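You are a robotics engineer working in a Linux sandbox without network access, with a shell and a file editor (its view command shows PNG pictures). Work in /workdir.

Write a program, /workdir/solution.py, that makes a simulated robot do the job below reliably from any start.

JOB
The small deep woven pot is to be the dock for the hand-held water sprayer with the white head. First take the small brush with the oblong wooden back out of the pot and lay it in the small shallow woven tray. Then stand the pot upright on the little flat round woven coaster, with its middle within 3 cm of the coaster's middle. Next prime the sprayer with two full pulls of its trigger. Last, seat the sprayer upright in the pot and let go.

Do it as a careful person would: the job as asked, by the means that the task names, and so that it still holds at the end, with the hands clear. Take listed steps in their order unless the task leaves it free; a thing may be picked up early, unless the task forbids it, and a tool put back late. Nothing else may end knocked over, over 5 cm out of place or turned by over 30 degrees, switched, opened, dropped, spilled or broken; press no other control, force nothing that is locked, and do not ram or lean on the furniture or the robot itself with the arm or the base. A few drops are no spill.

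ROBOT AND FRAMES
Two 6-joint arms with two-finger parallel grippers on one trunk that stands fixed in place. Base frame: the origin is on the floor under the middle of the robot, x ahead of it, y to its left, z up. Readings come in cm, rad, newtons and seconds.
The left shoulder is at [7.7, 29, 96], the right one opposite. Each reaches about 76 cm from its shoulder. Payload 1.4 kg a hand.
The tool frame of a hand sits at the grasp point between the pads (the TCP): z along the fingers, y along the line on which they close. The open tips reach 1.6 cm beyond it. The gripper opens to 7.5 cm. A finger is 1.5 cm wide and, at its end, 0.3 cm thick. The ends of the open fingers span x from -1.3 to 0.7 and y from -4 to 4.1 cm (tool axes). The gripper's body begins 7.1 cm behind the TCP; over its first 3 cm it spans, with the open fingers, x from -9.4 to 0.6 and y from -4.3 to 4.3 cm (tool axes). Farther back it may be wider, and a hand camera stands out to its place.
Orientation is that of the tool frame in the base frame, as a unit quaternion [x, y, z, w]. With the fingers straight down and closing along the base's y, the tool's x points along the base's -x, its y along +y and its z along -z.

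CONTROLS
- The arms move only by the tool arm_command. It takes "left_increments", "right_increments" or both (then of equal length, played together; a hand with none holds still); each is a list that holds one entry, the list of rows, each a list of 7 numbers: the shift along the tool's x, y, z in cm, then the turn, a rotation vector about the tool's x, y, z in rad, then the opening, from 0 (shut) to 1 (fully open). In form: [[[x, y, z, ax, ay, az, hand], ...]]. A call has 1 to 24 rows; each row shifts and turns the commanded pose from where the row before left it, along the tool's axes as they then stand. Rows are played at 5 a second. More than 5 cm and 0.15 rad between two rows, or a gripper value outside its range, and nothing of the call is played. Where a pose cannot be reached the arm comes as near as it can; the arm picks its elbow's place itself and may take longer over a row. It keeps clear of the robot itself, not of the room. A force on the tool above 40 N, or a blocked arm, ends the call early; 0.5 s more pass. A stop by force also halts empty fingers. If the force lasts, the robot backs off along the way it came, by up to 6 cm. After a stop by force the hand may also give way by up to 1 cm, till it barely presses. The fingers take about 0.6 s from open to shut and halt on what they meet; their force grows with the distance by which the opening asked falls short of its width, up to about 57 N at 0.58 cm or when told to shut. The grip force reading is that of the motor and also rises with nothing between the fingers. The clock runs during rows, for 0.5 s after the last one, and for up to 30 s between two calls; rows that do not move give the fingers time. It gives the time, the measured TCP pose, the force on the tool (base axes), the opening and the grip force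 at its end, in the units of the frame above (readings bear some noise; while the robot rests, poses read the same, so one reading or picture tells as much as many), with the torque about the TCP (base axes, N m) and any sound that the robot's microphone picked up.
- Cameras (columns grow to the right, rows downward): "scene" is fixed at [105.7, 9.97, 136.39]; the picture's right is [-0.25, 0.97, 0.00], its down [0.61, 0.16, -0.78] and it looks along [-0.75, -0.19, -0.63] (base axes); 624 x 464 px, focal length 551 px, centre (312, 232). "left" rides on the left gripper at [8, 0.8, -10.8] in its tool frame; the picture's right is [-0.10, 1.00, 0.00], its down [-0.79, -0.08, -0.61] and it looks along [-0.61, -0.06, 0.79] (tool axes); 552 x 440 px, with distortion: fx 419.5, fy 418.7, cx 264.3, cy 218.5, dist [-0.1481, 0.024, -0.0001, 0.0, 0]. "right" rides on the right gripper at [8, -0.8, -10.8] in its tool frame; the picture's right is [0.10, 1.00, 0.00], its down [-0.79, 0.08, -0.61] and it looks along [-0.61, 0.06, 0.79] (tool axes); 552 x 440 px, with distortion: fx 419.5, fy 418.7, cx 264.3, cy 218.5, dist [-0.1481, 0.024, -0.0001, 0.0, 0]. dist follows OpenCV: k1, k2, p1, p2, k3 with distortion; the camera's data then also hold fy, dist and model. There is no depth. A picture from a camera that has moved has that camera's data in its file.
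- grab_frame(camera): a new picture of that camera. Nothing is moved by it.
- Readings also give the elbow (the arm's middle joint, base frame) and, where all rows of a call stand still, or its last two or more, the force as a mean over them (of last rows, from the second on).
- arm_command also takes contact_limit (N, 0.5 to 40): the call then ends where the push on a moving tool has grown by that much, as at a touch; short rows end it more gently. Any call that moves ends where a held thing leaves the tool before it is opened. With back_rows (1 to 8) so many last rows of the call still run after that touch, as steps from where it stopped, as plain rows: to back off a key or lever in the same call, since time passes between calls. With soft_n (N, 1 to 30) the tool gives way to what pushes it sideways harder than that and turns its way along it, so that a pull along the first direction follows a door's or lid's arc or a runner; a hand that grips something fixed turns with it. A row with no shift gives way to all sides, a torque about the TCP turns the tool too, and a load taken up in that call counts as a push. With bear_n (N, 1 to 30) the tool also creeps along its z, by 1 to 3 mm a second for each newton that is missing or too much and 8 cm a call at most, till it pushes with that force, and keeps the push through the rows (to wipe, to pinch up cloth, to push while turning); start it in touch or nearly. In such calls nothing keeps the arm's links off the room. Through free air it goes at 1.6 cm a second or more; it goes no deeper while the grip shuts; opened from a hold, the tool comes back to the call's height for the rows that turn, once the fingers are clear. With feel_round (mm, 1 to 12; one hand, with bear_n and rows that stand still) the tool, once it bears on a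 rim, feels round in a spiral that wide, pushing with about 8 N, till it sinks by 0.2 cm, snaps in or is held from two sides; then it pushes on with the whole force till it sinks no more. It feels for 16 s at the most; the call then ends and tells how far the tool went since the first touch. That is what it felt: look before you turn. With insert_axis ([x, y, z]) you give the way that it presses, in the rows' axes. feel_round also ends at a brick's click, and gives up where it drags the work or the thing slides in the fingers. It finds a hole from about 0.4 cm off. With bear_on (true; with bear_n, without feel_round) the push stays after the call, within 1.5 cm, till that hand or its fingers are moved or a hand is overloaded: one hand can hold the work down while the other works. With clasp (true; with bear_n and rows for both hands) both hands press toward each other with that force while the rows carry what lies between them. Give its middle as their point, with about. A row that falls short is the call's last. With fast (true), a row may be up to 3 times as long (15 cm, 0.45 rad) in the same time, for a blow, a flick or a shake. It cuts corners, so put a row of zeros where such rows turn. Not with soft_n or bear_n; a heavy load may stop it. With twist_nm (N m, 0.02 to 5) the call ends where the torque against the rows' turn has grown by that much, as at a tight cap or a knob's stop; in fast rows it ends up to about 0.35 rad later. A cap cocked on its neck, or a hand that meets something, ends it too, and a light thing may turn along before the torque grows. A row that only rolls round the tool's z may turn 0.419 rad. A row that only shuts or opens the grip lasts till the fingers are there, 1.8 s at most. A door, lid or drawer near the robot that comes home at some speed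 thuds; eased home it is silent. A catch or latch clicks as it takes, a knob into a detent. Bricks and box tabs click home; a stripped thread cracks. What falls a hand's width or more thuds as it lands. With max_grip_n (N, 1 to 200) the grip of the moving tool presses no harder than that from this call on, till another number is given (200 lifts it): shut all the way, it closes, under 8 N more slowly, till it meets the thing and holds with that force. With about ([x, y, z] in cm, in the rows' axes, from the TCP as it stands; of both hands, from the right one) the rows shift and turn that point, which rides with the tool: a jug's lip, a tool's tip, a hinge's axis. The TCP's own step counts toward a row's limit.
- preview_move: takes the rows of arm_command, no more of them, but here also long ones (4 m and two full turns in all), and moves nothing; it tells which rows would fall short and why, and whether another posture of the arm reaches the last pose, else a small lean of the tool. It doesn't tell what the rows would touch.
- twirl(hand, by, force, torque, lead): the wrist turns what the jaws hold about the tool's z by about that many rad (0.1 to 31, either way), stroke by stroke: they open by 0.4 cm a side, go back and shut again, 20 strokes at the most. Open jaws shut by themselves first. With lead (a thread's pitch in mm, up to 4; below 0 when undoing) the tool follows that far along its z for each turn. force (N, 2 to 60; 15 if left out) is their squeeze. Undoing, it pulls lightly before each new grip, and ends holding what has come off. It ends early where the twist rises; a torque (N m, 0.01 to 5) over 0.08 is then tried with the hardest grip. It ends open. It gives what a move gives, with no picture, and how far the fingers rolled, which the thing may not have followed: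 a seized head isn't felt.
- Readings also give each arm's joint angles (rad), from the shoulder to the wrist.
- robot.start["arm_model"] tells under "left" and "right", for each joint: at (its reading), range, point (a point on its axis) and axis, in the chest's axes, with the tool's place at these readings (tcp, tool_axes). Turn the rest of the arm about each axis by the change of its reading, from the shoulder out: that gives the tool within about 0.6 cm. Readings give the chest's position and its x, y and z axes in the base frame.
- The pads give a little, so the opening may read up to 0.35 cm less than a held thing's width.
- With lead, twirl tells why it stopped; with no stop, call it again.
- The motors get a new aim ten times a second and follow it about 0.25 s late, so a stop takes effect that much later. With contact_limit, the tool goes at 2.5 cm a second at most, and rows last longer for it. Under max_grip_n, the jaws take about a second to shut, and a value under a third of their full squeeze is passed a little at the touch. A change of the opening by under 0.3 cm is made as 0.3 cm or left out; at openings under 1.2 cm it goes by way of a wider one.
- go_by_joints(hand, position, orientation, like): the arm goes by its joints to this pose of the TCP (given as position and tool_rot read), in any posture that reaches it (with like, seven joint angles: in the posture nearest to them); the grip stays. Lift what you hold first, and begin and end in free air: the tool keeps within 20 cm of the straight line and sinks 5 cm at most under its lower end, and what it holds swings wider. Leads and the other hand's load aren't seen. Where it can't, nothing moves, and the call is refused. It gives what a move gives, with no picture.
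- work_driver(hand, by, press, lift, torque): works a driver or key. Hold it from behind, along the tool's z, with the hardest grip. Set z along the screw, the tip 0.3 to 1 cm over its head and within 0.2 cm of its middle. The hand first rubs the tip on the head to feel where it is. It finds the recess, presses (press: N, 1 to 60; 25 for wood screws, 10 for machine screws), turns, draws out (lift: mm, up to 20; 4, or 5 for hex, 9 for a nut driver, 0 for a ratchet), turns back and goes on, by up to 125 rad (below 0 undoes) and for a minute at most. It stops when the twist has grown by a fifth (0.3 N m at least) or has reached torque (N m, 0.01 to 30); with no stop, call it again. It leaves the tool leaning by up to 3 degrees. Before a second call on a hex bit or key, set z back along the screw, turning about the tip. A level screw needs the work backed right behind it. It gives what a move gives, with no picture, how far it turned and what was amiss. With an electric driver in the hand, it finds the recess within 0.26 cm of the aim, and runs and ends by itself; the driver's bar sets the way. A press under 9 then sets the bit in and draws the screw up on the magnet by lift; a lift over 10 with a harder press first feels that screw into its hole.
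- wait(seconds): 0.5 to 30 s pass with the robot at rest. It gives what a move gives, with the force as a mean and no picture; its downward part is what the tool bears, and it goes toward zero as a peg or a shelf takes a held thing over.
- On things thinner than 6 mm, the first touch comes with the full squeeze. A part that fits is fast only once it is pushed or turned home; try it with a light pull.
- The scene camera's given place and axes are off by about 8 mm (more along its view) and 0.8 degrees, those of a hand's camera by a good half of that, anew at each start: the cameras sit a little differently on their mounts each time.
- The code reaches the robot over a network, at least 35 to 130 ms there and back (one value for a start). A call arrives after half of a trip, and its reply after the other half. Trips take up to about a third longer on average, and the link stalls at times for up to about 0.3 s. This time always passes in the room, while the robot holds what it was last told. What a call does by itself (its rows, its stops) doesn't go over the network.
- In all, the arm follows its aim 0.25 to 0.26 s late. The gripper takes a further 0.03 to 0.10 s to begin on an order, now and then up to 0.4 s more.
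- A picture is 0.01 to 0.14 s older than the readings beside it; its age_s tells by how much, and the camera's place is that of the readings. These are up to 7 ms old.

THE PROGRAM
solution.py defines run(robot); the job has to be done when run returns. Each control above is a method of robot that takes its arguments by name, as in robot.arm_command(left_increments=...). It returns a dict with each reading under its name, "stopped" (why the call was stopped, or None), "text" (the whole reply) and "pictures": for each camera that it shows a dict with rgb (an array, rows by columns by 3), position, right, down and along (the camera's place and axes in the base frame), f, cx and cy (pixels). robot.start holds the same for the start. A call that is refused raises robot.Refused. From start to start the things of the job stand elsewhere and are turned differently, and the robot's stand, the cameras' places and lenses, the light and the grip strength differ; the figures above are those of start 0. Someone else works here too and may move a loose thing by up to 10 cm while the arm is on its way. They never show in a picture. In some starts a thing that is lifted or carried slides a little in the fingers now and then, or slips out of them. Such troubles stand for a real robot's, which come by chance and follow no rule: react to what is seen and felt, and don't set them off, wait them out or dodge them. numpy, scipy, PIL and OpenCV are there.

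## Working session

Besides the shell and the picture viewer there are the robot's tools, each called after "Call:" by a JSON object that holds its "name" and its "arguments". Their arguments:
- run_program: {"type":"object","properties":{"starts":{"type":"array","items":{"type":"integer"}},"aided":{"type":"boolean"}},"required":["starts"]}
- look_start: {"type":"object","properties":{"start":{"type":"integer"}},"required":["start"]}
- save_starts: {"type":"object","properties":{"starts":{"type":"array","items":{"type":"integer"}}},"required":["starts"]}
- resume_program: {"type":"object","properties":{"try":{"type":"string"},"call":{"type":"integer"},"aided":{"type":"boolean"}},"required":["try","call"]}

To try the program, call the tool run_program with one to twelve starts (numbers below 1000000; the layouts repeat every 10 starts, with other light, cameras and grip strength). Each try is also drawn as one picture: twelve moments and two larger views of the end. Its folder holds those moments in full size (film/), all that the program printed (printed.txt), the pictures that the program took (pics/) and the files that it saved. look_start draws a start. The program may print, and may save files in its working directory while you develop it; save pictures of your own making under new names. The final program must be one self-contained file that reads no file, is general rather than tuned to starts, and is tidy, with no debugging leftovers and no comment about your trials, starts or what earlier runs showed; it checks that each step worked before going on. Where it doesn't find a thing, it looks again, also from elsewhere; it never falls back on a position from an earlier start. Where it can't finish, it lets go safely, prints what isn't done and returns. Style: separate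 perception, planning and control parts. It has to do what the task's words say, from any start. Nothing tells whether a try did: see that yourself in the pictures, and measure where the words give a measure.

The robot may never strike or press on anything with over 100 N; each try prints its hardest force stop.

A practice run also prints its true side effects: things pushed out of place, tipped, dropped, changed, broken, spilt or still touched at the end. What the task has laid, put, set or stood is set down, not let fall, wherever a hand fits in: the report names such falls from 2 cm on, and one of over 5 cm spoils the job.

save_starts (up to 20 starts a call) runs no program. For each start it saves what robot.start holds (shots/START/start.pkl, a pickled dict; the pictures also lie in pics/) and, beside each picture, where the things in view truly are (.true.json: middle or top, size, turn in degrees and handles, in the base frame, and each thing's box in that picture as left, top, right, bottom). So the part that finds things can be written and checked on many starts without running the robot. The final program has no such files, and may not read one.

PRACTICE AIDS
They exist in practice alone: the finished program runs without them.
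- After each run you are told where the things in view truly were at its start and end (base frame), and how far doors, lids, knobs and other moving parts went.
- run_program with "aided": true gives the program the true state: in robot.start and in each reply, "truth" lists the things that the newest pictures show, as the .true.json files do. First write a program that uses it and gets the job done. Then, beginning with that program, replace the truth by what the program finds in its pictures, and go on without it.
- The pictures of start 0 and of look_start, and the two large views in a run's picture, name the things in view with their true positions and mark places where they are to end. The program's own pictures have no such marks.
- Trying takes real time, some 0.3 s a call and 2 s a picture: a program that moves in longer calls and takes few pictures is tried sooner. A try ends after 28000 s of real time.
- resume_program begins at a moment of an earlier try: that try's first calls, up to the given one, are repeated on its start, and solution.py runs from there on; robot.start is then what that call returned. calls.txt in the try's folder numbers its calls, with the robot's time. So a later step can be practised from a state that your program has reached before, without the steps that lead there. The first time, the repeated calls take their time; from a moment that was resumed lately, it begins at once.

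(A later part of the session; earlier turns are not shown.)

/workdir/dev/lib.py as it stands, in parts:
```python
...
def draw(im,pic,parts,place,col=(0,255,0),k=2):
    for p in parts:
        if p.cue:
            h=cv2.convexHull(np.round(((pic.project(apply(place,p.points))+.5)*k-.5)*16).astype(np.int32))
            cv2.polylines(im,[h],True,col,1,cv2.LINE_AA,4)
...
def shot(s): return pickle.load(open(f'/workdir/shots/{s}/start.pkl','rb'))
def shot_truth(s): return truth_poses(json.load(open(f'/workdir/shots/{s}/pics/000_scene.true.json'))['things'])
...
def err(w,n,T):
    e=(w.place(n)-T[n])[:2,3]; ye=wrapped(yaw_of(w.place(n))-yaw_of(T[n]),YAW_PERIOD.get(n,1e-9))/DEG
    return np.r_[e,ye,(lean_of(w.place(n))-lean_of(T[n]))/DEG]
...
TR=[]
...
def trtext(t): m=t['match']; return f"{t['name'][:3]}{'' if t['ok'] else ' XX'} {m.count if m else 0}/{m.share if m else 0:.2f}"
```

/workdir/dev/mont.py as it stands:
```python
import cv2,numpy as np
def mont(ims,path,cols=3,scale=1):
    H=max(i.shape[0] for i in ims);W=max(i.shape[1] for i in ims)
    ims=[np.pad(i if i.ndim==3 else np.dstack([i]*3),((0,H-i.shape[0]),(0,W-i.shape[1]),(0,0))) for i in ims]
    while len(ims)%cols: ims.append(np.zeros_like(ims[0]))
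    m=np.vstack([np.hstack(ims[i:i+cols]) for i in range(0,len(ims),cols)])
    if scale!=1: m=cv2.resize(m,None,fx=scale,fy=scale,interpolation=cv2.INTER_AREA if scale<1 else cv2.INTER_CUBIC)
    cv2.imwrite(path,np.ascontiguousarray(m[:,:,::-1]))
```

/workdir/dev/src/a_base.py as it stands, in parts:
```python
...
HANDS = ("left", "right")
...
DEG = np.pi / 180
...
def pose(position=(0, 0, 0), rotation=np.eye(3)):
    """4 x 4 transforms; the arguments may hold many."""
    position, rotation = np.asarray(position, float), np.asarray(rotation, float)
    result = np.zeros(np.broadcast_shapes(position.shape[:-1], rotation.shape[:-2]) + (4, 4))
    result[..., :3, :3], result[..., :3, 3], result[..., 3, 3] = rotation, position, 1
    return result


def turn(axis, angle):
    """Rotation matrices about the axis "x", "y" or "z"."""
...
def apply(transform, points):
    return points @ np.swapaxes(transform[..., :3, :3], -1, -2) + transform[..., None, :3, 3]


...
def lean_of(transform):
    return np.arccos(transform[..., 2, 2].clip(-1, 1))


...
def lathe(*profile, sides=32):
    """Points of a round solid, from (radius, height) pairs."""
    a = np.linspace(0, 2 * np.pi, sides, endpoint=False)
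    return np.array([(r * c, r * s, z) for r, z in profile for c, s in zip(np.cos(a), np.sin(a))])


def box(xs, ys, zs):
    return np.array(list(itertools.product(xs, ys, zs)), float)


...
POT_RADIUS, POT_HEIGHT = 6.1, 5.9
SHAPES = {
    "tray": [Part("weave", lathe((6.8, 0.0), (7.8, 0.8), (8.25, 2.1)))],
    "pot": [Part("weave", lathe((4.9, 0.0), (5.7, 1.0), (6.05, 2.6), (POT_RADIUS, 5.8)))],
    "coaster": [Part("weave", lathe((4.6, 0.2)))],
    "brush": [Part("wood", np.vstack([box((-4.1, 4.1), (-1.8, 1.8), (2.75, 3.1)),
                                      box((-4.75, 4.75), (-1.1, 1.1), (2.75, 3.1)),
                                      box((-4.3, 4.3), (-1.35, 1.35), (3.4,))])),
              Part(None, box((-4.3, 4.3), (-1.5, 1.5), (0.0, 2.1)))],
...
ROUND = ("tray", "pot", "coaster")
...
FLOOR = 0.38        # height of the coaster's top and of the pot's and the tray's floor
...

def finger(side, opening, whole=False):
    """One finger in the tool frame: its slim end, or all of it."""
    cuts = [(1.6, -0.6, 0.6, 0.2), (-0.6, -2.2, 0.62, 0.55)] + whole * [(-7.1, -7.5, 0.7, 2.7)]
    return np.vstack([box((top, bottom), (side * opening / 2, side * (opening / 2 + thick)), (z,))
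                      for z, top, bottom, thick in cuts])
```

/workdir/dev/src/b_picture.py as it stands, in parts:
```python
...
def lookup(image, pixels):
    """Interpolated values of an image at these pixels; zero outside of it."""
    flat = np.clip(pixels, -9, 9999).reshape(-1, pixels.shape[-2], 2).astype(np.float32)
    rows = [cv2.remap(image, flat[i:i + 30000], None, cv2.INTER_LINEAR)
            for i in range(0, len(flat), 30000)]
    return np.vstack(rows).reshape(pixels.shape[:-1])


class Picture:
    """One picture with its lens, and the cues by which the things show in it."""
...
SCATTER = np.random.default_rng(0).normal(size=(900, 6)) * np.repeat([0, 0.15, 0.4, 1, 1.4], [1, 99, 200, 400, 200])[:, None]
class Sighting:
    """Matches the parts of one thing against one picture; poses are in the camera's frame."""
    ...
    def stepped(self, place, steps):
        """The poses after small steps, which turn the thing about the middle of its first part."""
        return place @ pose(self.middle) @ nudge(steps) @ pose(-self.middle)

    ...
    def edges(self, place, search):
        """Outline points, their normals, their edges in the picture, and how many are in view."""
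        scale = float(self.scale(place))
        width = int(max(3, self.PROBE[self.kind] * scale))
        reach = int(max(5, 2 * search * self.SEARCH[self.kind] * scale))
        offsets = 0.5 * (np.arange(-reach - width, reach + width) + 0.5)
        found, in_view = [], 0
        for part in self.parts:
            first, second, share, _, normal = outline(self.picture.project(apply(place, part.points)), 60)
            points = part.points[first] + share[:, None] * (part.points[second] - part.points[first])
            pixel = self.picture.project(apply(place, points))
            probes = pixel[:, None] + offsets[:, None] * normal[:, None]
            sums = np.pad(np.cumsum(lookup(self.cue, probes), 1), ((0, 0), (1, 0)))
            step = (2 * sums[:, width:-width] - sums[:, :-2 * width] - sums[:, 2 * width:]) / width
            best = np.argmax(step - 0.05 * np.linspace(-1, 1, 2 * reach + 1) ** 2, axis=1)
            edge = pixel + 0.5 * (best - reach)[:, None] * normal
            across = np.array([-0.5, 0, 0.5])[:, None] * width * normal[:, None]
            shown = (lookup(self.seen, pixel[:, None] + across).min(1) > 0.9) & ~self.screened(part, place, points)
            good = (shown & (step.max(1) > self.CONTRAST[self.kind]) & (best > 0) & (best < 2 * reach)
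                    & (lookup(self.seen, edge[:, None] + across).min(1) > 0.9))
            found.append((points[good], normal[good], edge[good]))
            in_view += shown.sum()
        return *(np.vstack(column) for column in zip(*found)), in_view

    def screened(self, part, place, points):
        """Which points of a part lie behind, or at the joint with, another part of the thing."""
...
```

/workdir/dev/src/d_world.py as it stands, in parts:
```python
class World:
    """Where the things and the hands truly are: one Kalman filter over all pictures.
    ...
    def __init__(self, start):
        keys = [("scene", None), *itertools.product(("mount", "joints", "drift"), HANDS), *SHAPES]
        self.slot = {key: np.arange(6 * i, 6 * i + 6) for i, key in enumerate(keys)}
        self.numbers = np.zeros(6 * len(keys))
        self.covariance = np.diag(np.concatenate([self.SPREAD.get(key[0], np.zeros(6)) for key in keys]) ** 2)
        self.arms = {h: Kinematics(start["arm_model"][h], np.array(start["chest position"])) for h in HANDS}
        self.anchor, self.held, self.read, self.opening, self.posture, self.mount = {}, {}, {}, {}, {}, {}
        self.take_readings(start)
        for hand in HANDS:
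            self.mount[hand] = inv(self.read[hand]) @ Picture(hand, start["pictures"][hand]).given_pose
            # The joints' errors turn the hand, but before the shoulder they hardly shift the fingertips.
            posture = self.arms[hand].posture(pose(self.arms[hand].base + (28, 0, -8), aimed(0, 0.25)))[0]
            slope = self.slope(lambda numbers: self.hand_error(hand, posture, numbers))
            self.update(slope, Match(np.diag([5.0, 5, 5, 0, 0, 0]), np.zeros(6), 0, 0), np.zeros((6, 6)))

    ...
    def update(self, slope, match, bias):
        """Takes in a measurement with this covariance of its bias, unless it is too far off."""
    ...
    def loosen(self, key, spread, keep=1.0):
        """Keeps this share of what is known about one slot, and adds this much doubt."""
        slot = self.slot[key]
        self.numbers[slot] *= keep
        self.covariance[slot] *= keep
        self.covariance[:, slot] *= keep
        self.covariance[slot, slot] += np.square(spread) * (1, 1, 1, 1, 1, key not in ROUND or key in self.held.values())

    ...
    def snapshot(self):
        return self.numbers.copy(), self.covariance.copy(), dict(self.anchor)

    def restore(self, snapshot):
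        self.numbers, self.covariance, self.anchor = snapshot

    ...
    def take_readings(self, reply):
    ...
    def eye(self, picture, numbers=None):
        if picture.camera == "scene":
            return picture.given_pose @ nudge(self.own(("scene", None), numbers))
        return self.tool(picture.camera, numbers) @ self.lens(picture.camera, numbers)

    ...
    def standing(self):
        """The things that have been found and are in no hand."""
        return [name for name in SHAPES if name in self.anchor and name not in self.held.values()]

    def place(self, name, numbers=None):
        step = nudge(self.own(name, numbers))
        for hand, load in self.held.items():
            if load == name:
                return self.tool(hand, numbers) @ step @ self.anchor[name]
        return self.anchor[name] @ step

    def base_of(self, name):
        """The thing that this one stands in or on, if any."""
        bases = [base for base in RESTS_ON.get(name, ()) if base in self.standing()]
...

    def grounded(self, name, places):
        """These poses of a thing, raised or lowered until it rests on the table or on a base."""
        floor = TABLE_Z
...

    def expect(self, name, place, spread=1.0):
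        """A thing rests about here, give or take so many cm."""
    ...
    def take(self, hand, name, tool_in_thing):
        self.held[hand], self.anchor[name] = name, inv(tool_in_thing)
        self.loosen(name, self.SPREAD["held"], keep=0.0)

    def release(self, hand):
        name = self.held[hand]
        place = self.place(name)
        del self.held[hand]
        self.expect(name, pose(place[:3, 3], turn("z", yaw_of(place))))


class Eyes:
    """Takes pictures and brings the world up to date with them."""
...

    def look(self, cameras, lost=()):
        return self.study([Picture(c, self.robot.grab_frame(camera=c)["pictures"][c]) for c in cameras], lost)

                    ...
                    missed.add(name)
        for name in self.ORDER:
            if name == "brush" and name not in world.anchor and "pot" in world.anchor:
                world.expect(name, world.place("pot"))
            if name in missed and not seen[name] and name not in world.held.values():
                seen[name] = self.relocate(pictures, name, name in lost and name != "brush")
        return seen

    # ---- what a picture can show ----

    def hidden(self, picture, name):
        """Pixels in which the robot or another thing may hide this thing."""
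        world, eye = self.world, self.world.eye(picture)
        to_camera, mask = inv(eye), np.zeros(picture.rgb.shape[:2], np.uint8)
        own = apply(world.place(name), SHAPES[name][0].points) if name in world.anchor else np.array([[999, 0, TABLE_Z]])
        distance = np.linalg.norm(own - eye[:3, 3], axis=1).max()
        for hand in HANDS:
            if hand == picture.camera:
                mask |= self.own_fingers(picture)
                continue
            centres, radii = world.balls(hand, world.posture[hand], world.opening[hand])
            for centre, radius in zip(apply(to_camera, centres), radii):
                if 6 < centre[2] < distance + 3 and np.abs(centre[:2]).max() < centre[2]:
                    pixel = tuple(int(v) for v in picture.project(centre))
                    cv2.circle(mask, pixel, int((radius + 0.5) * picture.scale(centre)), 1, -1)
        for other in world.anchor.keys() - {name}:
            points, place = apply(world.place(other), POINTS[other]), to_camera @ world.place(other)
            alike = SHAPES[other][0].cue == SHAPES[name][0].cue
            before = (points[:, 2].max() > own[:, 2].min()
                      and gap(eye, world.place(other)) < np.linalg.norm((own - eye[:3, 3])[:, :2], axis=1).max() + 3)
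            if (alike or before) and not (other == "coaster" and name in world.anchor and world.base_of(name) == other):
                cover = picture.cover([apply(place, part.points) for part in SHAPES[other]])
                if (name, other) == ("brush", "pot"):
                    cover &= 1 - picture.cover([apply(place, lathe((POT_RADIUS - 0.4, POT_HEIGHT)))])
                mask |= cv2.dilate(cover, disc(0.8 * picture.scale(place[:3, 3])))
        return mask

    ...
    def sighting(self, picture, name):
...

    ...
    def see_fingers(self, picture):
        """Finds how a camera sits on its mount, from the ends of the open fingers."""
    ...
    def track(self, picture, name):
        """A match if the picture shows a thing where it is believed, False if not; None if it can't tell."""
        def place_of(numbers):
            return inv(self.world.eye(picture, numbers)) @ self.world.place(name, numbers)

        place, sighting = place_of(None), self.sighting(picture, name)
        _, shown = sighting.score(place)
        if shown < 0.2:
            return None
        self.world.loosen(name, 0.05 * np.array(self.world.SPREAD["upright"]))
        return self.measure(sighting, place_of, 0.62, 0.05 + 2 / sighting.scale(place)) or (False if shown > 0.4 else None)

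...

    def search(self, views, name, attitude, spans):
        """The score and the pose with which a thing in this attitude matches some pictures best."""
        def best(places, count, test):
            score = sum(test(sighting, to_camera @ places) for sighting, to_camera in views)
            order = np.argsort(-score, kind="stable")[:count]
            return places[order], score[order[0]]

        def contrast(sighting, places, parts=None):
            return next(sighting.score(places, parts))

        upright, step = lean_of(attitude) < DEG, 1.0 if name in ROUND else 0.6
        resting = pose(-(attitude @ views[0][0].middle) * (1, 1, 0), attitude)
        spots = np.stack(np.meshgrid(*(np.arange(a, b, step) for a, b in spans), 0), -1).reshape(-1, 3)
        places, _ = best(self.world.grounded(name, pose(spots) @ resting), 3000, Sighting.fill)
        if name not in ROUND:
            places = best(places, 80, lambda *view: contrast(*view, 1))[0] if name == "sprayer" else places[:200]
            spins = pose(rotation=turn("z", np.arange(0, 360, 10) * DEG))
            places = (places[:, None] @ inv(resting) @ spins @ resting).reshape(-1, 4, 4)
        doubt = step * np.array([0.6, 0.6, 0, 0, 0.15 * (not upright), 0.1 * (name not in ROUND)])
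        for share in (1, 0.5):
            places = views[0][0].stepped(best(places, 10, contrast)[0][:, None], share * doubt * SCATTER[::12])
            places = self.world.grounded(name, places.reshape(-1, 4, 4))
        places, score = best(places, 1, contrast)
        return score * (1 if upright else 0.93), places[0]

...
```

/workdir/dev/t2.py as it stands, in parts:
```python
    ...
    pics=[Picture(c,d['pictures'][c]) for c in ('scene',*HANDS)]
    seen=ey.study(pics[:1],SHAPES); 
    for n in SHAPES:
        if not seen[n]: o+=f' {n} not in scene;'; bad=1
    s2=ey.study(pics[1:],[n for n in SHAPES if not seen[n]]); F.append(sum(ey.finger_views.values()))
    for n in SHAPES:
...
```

View /workdir/view/a.png

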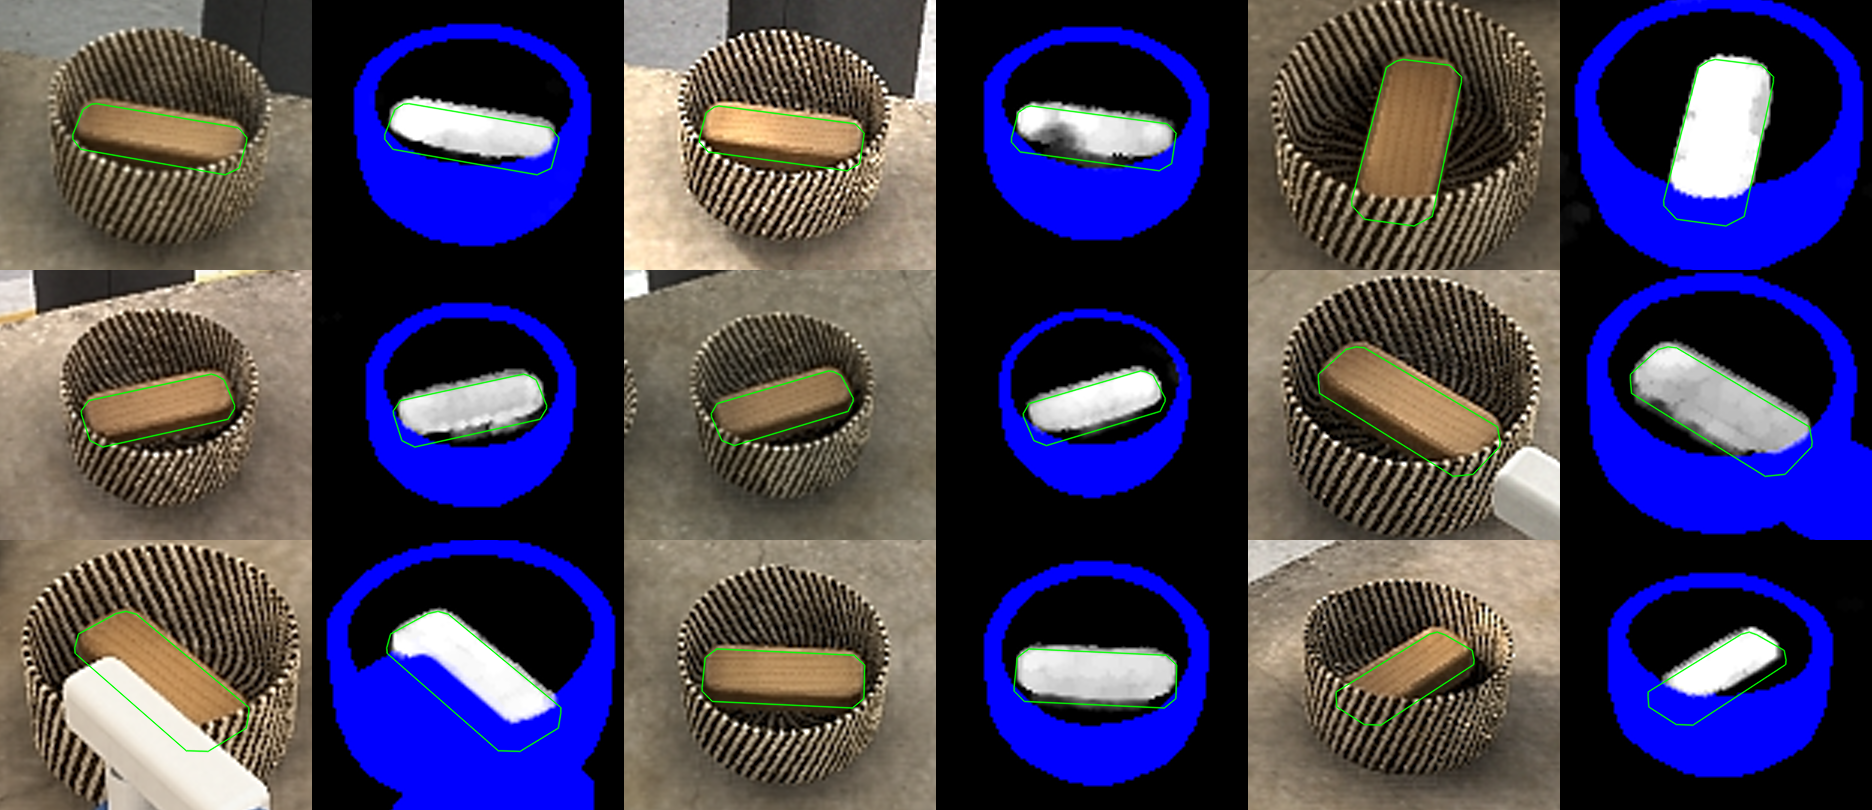

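```bash
cd /workdir/dev; python - <<'E'
s=open('src/a_base.py').read()
s=s.replace('''box((-4.1, 4.1), (-1.8, 1.8), (2.75, 3.1)),
                                      box((-4.75, 4.75), (-1.1, 1.1), (2.75, 3.1)),
                                      box((-4.3, 4.3), (-1.35, 1.35), (3.4,))])),''','''box((-4.0, 4.0), (-1.7, 1.7), (3.1,)), box((-4.65, 4.65), (-1.0, 1.0), (3.1,)),
                                      box((-4.2, 4.2), (-1.4, 1.4), (3.4,))])),''')
s=s.replace('''def finger(side''','''# The things as bodies to keep clear of: upright tubes (x, inner and outer radius, bottom, top).
BODIES = {"tray": [(0, 7.0, 8.3, 0, 2.2)], "pot": [(0, 5.55, 6.15, 0, POT_HEIGHT)], "coaster": [(0, -9, 4.6, 0, FLOOR)],
          "brush": [(x, -9, 1.9, 0, 3.4) for x in (-3, 0, 3)],
          "sprayer": [(0, -9, 3.2, 0, 13), (0, -9, 1.8, 13, 19.2), (4, -9, 0.8, 14.5, 19.2),
                      *[(x, -9, 1.3, 19.2, 21.4) for x in (-1.7, 0.5, 2.8, 5)]]}


def clearance(points, name, place, solid=False):
    """Distance of points from a thing; as a solid, a pot is taken to be full to its rim."""
    x, inner, outer, bottom, top = np.array(BODIES[name]).T
    local = apply(inv(place), points)
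    radius = np.hypot(local[..., :1] - x, local[..., 1:2])
    aside = radius - outer if solid else np.maximum(radius - outer, inner - radius)
    above = np.maximum(local[..., 2:] - top, bottom - local[..., 2:])
    return (np.hypot(aside.clip(0), above.clip(0)) + np.maximum(aside, above).clip(None, 0)).min(-1)


def finger(side''')
open('src/a_base.py','w').write(s)

s=open('src/d_world.py').read()
s=s.replace('''        self.take_readings(start)
        for hand in HANDS:
            self.mount''','''        self.lost, self.fallen = set(SHAPES), set()
        self.take_readings(start)
        for hand in HANDS:
            self.mount''')
s=s.replace('''        self.loosen(name, self.SPREAD["held"], keep=0.0)
''','''        self.loosen(name, self.SPREAD["held"], keep=0.0)
        self.fallen.discard(name)

    def lose(self, name):
        """It is no longer known where a thing is, or whether it is upright."""
        self.lost.add(name)
        self.fallen.add(name)
''')
a=s.index('    def look(self, cameras'); b=s.index('    # ---- what a picture can show')
s=s[:a]+'''    def look(self, *cameras):
        return self.study([Picture(c, self.robot.grab_frame(camera=c)["pictures"][c]) for c in cameras])

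    def study(self, pictures):
        """Tells for each thing which cameras saw it. Lost things are sought anew, and so are things
        that are missing from their place, if the scene camera is there to have its say."""
        world, seen, missed = self.world, {name: set() for name in SHAPES}, set()
        names = [name for name in self.ORDER if name not in world.lost]
        for name in world.held.values():
            world.loosen(name, 0.5 * np.array(world.SPREAD["held"]))
        for picture in pictures:
            camera = picture.camera
            if camera in HANDS and camera not in world.held and self.finger_views[camera] < 3:
                self.finger_views[camera] += self.see_fingers(picture)
            matches = {name: self.track(picture, name) for name in names}
            if camera in HANDS and not any(matches.values()) and any(seen[n] and matches[n] is False for n in names):
                world.loosen(("drift", camera), 3 * np.array(world.SPREAD["drift"]))
                matches.update({name: self.track(picture, name) for name in names if seen[name]})
            for name, match in matches.items():
                if match:
                    seen[name].add(camera)
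                elif match is False and name in world.standing() and pictures[0].camera == "scene":
                    missed.add(name)
        for name in self.ORDER:
            if name in world.lost or (name in missed and not seen[name]):
                seen[name] = self.relocate(pictures, name)
        return seen

'''+s[b:]
s=s.replace("lathe((POT_RADIUS - 0.4, POT_HEIGHT))","lathe((POT_RADIUS - 0.5, POT_HEIGHT))")
a=s.index('    def search(self, views')
s=s[:a]+'''    def misfit(self, name, places):
        """By how many cm a brush in these poses would be in a wall, or lean on nothing."""
        if name != "brush":
            return 0
        core = apply(places, box(np.linspace(-3.1, 3.1, 7), (0,), (1.7,)))
        room = np.min([clearance(core, other, self.world.place(other)).min(-1)
                       for other in self.world.standing() if other != name], axis=0) - 1.7
        return (np.where(lean_of(places) > 10 * DEG, np.abs(room), -room) - 0.35).clip(0, 3)

    def search(self, views, name, attitude):
        """The score and the pose with which a thing in this attitude matches some pictures best."""
        def best(places, count, test, checked=False):
            score = sum(test(sighting, to_camera @ places) for sighting, to_camera in views)
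            score = score - checked * 0.3 * self.misfit(name, places)
            order = np.argsort(-score, kind="stable")[:count]
            return places[order], score[order[0]]

        def contrast(sighting, places, parts=None):
            return next(sighting.score(places, parts))

        world, upright, step = self.world, lean_of(attitude) < DEG, 1.0 if name in ROUND else 0.6
        anywhere = name in world.lost and name != "brush" and upright
        spans = self.AREA if anywhere else [(c - 14, c + 14) for c in world.place(name)[:2, 3]]
        spots = np.stack(np.meshgrid(*(np.arange(a, b, step) for a, b in spans), 0), -1).reshape(-1, 3)
        resting = pose(-(attitude @ views[0][0].middle) * (1, 1, 0), attitude)
        places, _ = best(world.grounded(name, pose(spots) @ resting), 200 if name == "brush" else 3000, Sighting.fill)
        if name == "sprayer":
            places, _ = best(places, 80, lambda *view: contrast(*view, parts=1))
        if name not in ROUND:
            spins = pose(rotation=turn("z", np.arange(0, 360, 10) * DEG))
            places = (places[:, None] @ inv(resting) @ spins @ resting).reshape(-1, 4, 4)
        doubt = step * np.array([0.6, 0.6, 0, 0, 0.15 * (not upright), 0.1 * (name not in ROUND)])
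        for share in (1, 0.5):
            places, _ = best(places, 10, contrast, checked=True)
            places = views[0][0].stepped(places[:, None], share * doubt * SCATTER[::12])
            places = world.grounded(name, places.reshape(-1, 4, 4))
        places, score = best(places, 1, contrast, checked=True)
        return score * (1 if upright else 0.93), places[0]

    def relocate(self, pictures, name):
        """Seeks a thing anew. One picture has to show it clearly, and most must agree."""
        world = self.world
        if name == "brush" and name not in world.anchor:
            if "pot" in world.lost:
                return set()
            world.expect(name, world.place("pot"))
        before = world.snapshot()
        contents = {other: (world.place(other) - world.place(name))[:3, 3]
                    for other in world.standing() if world.base_of(other) == name}
        views = [(self.sighting(picture, name), inv(world.eye(picture))) for picture in pictures]
        attitudes = [np.eye(3)] + (name in world.fallen) * self.TUMBLES.get(name, [])
        world.expect(name, max((self.search(views, name, a) for a in attitudes), key=lambda found: found[0])[1], 3.0)
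        matches = {picture.camera: self.track(picture, name) for picture in pictures}
        seen = {camera for camera, match in matches.items() if match}
        clear = any(matches[c].share > 0.8 and matches[c].count > 20 + 6 * len(views[0][0].parts) for c in seen)
        if not clear or sum(match is False for match in matches.values()) > len(seen):
            world.restore(before)
            return set()
        world.lost.discard(name)
        for other, offset in contents.items():
            world.expect(other, pose(world.place(name)[:3, 3] + offset, world.place(other)[:3, :3]))
        return seen
'''
open('src/d_world.py','w').write(s)
s=open('t2.py').read()
s=s.replace("ey.study(pics[:1],SHAPES)","ey.study(pics[:1])").replace(",[n for n in SHAPES if not seen[n]])",")")
open('t2.py','w').write(s)
E
export OMP_NUM_THREADS=1; (python t2.py 0 30 > /tmp/a.txt 2>&1 &  python t2.py 30 60 > /tmp/b.txt 2>&1; wait); cut -c1-220 /tmp/a.txt /tmp/b.txt | tail -60
```

```text
  2 coaster not in scene; l tra XX 8/0.89
  5 brush not in scene; brush NOT FOUND 
  8 l spr XX 0/0.00
  9 r bru XX 13/0.42
 11 pot not in scene; brush not in scene; 
 12 l pot XX 12/0.38
 15 brush not in scene; 
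 18 r bru XX 19/0.58
 19 tray[-0.92 -1.69  0.    0.01] 
 21 pot not in scene; brush not in scene; l spr XX 46/0.57
 26 brush not in scene; brush NOT FOUND l pot XX 9/0.60 | r bru XX 25/0.53
 27 brush not in scene; 
 28 l spr XX 23/0.19
tray [ 0.18  0.01 -0.    0.01] [0.23 0.16 0.   0.01]
pot [ 0.    0.   -0.    0.01] [0.   0.   0.   0.01]
coaster [ 0.24 -0.04 -0.    0.01] [0.18 0.22 0.   0.01]
brush [ 0.17  0.04 -0.03  0.01] [0.12 0.09 0.86 0.01]
sprayer [0.12 0.03 0.15 0.01] [0.25 0.22 1.95 0.01]
fingers 0.7 time 1.7146060069402058
 32 l pot XX 16/0.46
 38 brush not in scene; brush NOT FOUND l pot XX 29/0.62 | l bru XX 13/0.62
 43 sprayer not in scene; sprayer NOT FOUND r bru XX 28/0.61 | l spr XX 22/0.32
Traceback (most recent call last):
  File "/workdir/dev/t2.py", line 12, in <module>
    es[n]=err(w,n,T); E[n].append(es[n]-np.r_[err(w,'pot',T)[:2],0,0])
                                              ~~~^^^^^^^^^^^
  File "/workdir/dev/lib.py", line 27, in err
    e=(w.place(n)-T[n])[:2,3]; ye=wrapped(yaw_of(w.place(n))-yaw_of(T[n]),YAW_PERIOD.get(n,1e-9))/DEG
       ~~~~~~~^^^
  File "/workdir/dev/src/d_world.py", line 114, in place
    return self.anchor[name] @ step
           ~~~~~~~~~~~^^^^^^
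KeyError: 'pot'
```

```bash
cd /workdir/dev; cat > t2.py <<'E'
from lib import *
V='-v' in sys.argv
rng=list(map(int,sys.argv[1].split(','))) if ',' in sys.argv[1] else range(int(sys.argv[1]),int(sys.argv[2])); E={n:[] for n in SHAPES}; F=[]; TT=[]; ims=[]
for s in rng:
    d=shot(s); T=shot_truth(s); w=World(d); ey=Eyes(None,w); t0=time.time(); o=f'{s:3d}';bad=0;es={}; TR.clear()
    pics=[Picture(c,d['pictures'][c]) for c in ('scene',*HANDS)]
    seen=ey.study(pics[:1])
    for n in SHAPES:
        if not seen[n]: o+=f' {n} not in scene;'; bad=1
    s2=ey.study(pics[1:]); F.append(sum(ey.finger_views.values()))
    for n in SHAPES:
        if not(seen[n] or s2[n]): o+=f' {n} NOT FOUND'; continue
        es[n]=err(w,n,T); E[n].append(es[n]-np.r_[err(w,'tray',T)[:2],0,0])
        if np.hypot(*es[n][:2])>1.9 or np.abs(es[n][2:]).max()>8: o+=f' {n}{es[n]}'; bad=1
    TT.append(time.time()-t0)
    if bad or V or any(t['ok'] is False for t in TR): print(o,' | '.join(t['cam'][0]+' '+trtext(t) for t in TR if not t['ok'] or V))
    for p in pics[:1] if '-s' in sys.argv else pics:
        im=p.rgb.astype(np.uint8)
        for t in TR:
            if t['pic'] is p:
                draw(im,p,SHAPES[t['name']],t['pre'],(255,0,0),1)
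                if t['match']: draw(im,p,SHAPES[t['name']],t['place'],(0,255,0) if t['ok'] else (255,0,255),1)
        ims.append(im)
if V: mont(ims,'../view/a.png',3)
else:
    for n in E: print(n,np.median(E[n],0),np.std(E[n],0))
    print('fingers',np.mean(F)/2,'time',np.mean(TT))
E
python t2.py 2,5,11,15,21,26,27,38,43 -v -s 2>&1 | cut -c1-330 | tail -20
```

```text
  2 coaster not in scene; s spr 105/0.83 | s tra 42/0.89 | s pot 60/1.00 | s coa 20/1.00 | s bru 40/0.91 | l spr 58/0.98 | l tra XX 8/0.89 | l pot 23/0.74 | l bru 30/0.97 | r tra 46/0.98 | r pot 48/0.91 | r bru 42/0.75 | r coa 60/1.00
  5 brush not in scene; brush NOT FOUND s spr 125/0.95 | s tra 60/1.00 | s pot 52/1.00 | s coa 60/1.00 | s bru 36/0.73 | l tra 19/0.95 | l pot 52/0.96 | l coa 60/1.00 | r tra 33/1.00 | l bru 43/0.78
 11 pot not in scene; brush not in scene; s spr 106/0.93 | s tra 58/0.97 | s pot 40/0.67 | s coa 60/1.00 | l spr 133/0.98 | l coa 30/1.00 | r tra 46/0.90 | r coa 58/0.97 | l pot 50/0.98 | r pot 52/0.96 | l bru 47/0.96 | r bru 43/0.80
 15 brush not in scene; s spr 124/0.98 | s tra 57/0.95 | s pot 60/1.00 | s coa 60/1.00 | s bru 34/0.69 | l spr 33/0.97 | l tra 15/0.94 | l pot 34/0.87 | l coa 60/1.00 | r tra 29/0.88 | l bru 42/1.00
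 21 pot not in scene; brush not in scene; s spr 131/0.87 | s tra 58/0.97 | s pot 46/0.77 | s coa 60/1.00 | l spr XX 46/0.57 | l tra 15/1.00 | l coa 60/1.00 | r tra 42/0.98 | r coa 60/1.00 | l pot 47/0.94 | r pot 55/0.95 | l bru 45/0.98 | r bru 44/0.80
 26 brush not in scene; brush NOT FOUND s spr 133/0.97 | s tra 60/1.00 | s pot 57/0.95 | s coa 60/1.00 | s bru 38/0.75 | l tra 15/0.94 | l pot XX 9/0.60 | l coa 48/0.87 | r tra 32/1.00 | r pot 28/0.85 | r coa 60/1.00 | r bru XX 25/0.53
 27 brush not in scene; s spr 106/0.97 | s tra 60/1.00 | s pot 58/0.97 | s coa 60/1.00 | s bru 41/0.73 | l tra 36/1.00 | l pot 30/0.88 | l coa 55/0.92 | r tra 50/1.00 | r pot 53/0.88 | r coa 60/1.00 | l bru 16/0.64 | r bru 48/1.00
 38 brush not in scene; brush NOT FOUND s spr 128/0.98 | s tra 59/0.98 | s pot 54/0.93 | s coa 60/1.00 | s bru 36/0.71 | l spr 81/0.96 | l tra 21/0.95 | l pot XX 29/0.62 | l coa 53/0.88 | r tra 49/1.00 | r pot 28/0.97 | r coa 60/1.00 | l bru XX 13/0.62 | r bru 24/0.80
 43 sprayer not in scene; sprayer NOT FOUND s spr 96/0.78 | s tra 59/0.98 | s pot 49/0.82 | s coa 60/1.00 | s bru 47/0.98 | l tra 27/0.96 | l pot 28/0.88 | l coa 47/1.00 | r tra 44/1.00 | r pot 35/0.88 | r coa 59/0.98 | r bru XX 28/0.61 | l spr XX 22/0.32
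```

View /workdir/view/a.png

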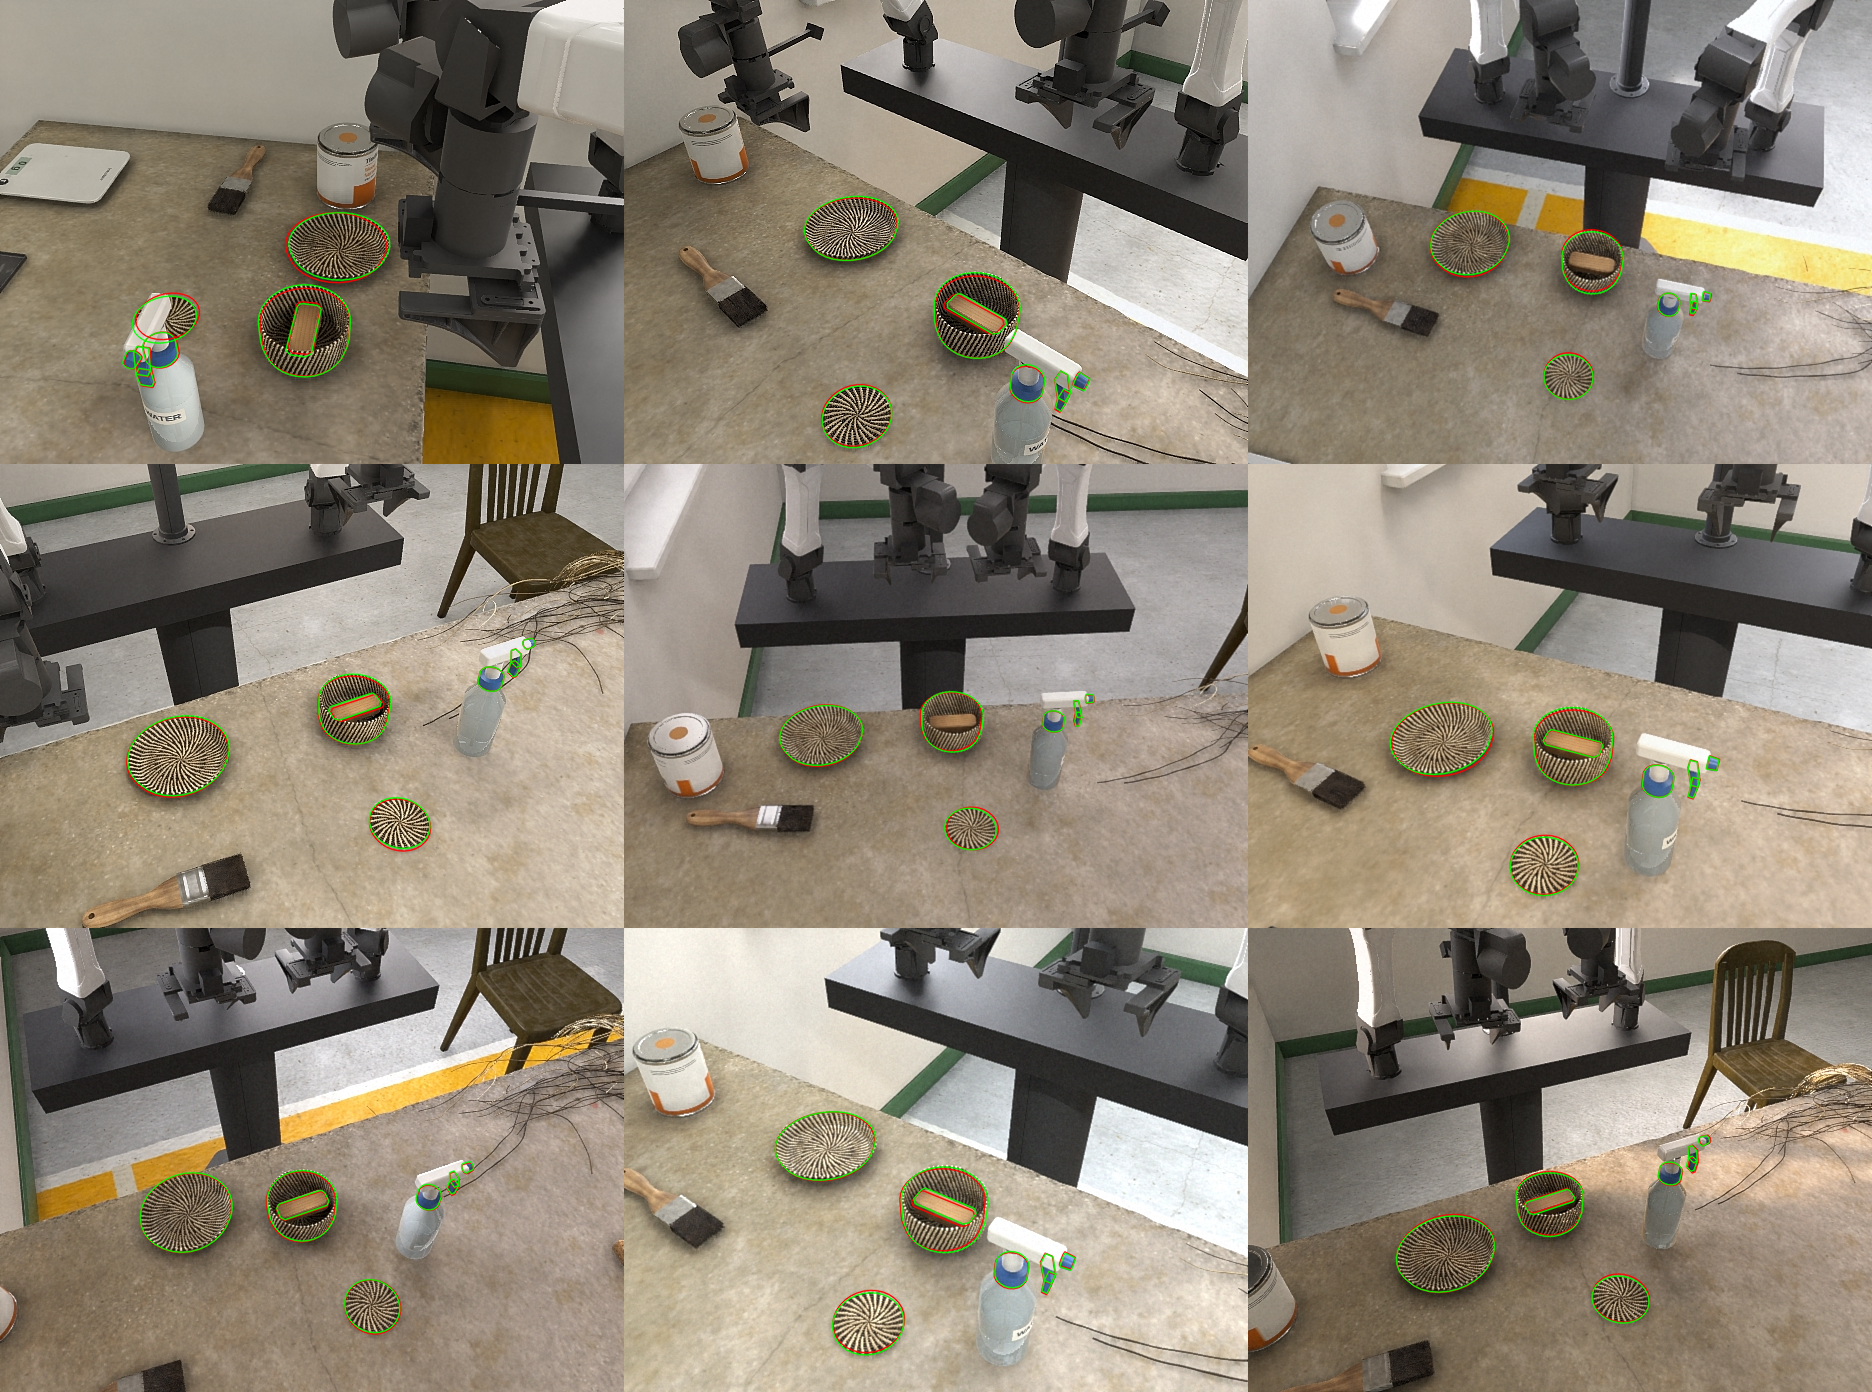

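```bash
cd /workdir/dev; python - <<'E'
s=open('src/b_picture.py').read()
s=s.replace('''            across = np.array([-0.5, 0, 0.5])[:, None] * width * normal[:, None]
            shown = (lookup(self.seen, pixel[:, None] + across).min(1) > 0.9) & ~self.screened(part, place, points)
            good = (shown & (step.max(1) > self.CONTRAST[self.kind]) & (best > 0) & (best < 2 * reach)
                    & (lookup(self.seen, edge[:, None] + across).min(1) > 0.9))
''','''            across = np.array([-0.5, 0, 0.5])[:, None] * width * normal[:, None]
            sharp = (step.max(1) > self.CONTRAST[self.kind]) & (best > 0) & (best < 2 * reach)
            clear = [lookup(self.seen, at[:, None] + across).min(1) > 0.9 for at in (pixel, edge)]
            shown = clear[0] & (clear[1] | ~sharp) & ~self.screened(part, place, points)
            good = shown & sharp
''')
open('src/b_picture.py','w').write(s)
s=open('src/d_world.py').read()
s=s.replace("matches[c].share > 0.8","matches[c].share > 0.72").replace("place_of, 0.62,","place_of, 0.6,")
open('src/d_world.py','w').write(s)
E
export OMP_NUM_THREADS=1; (python t2.py 0 30 > /tmp/a.txt 2>&1 &  python t2.py 30 60 > /tmp/b.txt 2>&1; wait); cut -c1-220 /tmp/a.txt /tmp/b.txt | tail -60
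```

```text
  2 coaster not in scene; l tra XX 8/0.89
  8 l spr XX 0/0.00
  9 r bru XX 13/0.43
 11 pot not in scene; brush not in scene; 
 12 l pot XX 12/0.39
 15 brush not in scene; 
 18 r bru XX 19/0.58
 19 tray[-0.92 -1.69  0.    0.01] 
 28 l spr XX 23/0.19
tray [0.   0.   0.   0.01] [0.   0.   0.   0.01]
pot [-0.18 -0.03 -0.    0.01] [0.24 0.16 0.   0.01]
coaster [ 0.11 -0.05  0.    0.01] [0.29 0.23 0.   0.01]
brush [ 0.02  0.05 -0.12  0.01] [0.27 0.16 0.91 0.01]
sprayer [-0.06  0.05  0.15  0.01] [0.38 0.26 1.94 0.01]
fingers 0.7 time 1.8669970035552979
 32 l pot XX 16/0.46
 43 r bru XX 28/0.60
 46 brush not in scene; brush NOT FOUND l pot XX 12/0.75 | r bru XX 30/0.59
 48 l spr XX 26/0.31 | r bru XX 15/0.58
 49 r bru XX 16/0.59
 52 r bru XX 28/0.57
 53 l pot XX 19/0.58 | r bru XX 16/0.50
 57 sprayer[ 0.58  1.99 -1.06  0.01] 
 58 l spr XX 33/0.23
tray [0.   0.   0.   0.01] [0.   0.   0.   0.01]
pot [-0.3  -0.01 -0.    0.01] [0.19 0.13 0.   0.01]
coaster [-0.12  0.04  0.    0.01] [0.19 0.21 0.   0.  ]
brush [-0.19  0.05  1.    0.01] [0.23 0.17 0.84 0.01]
sprayer [-0.43  0.19  0.44  0.01] [0.34 0.23 1.96 0.01]
fingers 0.6166666666666667 time 1.9042148351669312
```

```bash
cd /workdir/dev; python t2.py 46,58,52 -v 2>&1 | cut -c1-330 | tail -20
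```

```text
 46 brush not in scene; brush NOT FOUND s spr 124/0.98 | s tra 60/1.00 | s pot 59/0.98 | s coa 60/1.00 | s bru 34/0.71 | l spr 77/0.93 | l pot XX 12/0.75 | l coa 58/0.97 | r tra 24/1.00 | r pot 40/0.87 | r coa 60/1.00 | r bru XX 30/0.59
 58 s spr 120/0.94 | s tra 60/1.00 | s pot 57/0.95 | s coa 60/1.00 | s bru 52/0.91 | l spr XX 33/0.23 | l pot 39/0.93 | l coa 60/1.00 | l bru 27/1.00 | r tra 48/1.00 | r pot 27/0.87 | r coa 60/1.00 | r bru 20/0.67
 52 s spr 112/0.91 | s tra 60/1.00 | s pot 60/1.00 | s coa 46/1.00 | s bru 48/1.00 | l coa 18/0.90 | r tra 48/1.00 | r pot 40/0.98 | r coa 60/1.00 | r bru XX 28/0.57
```

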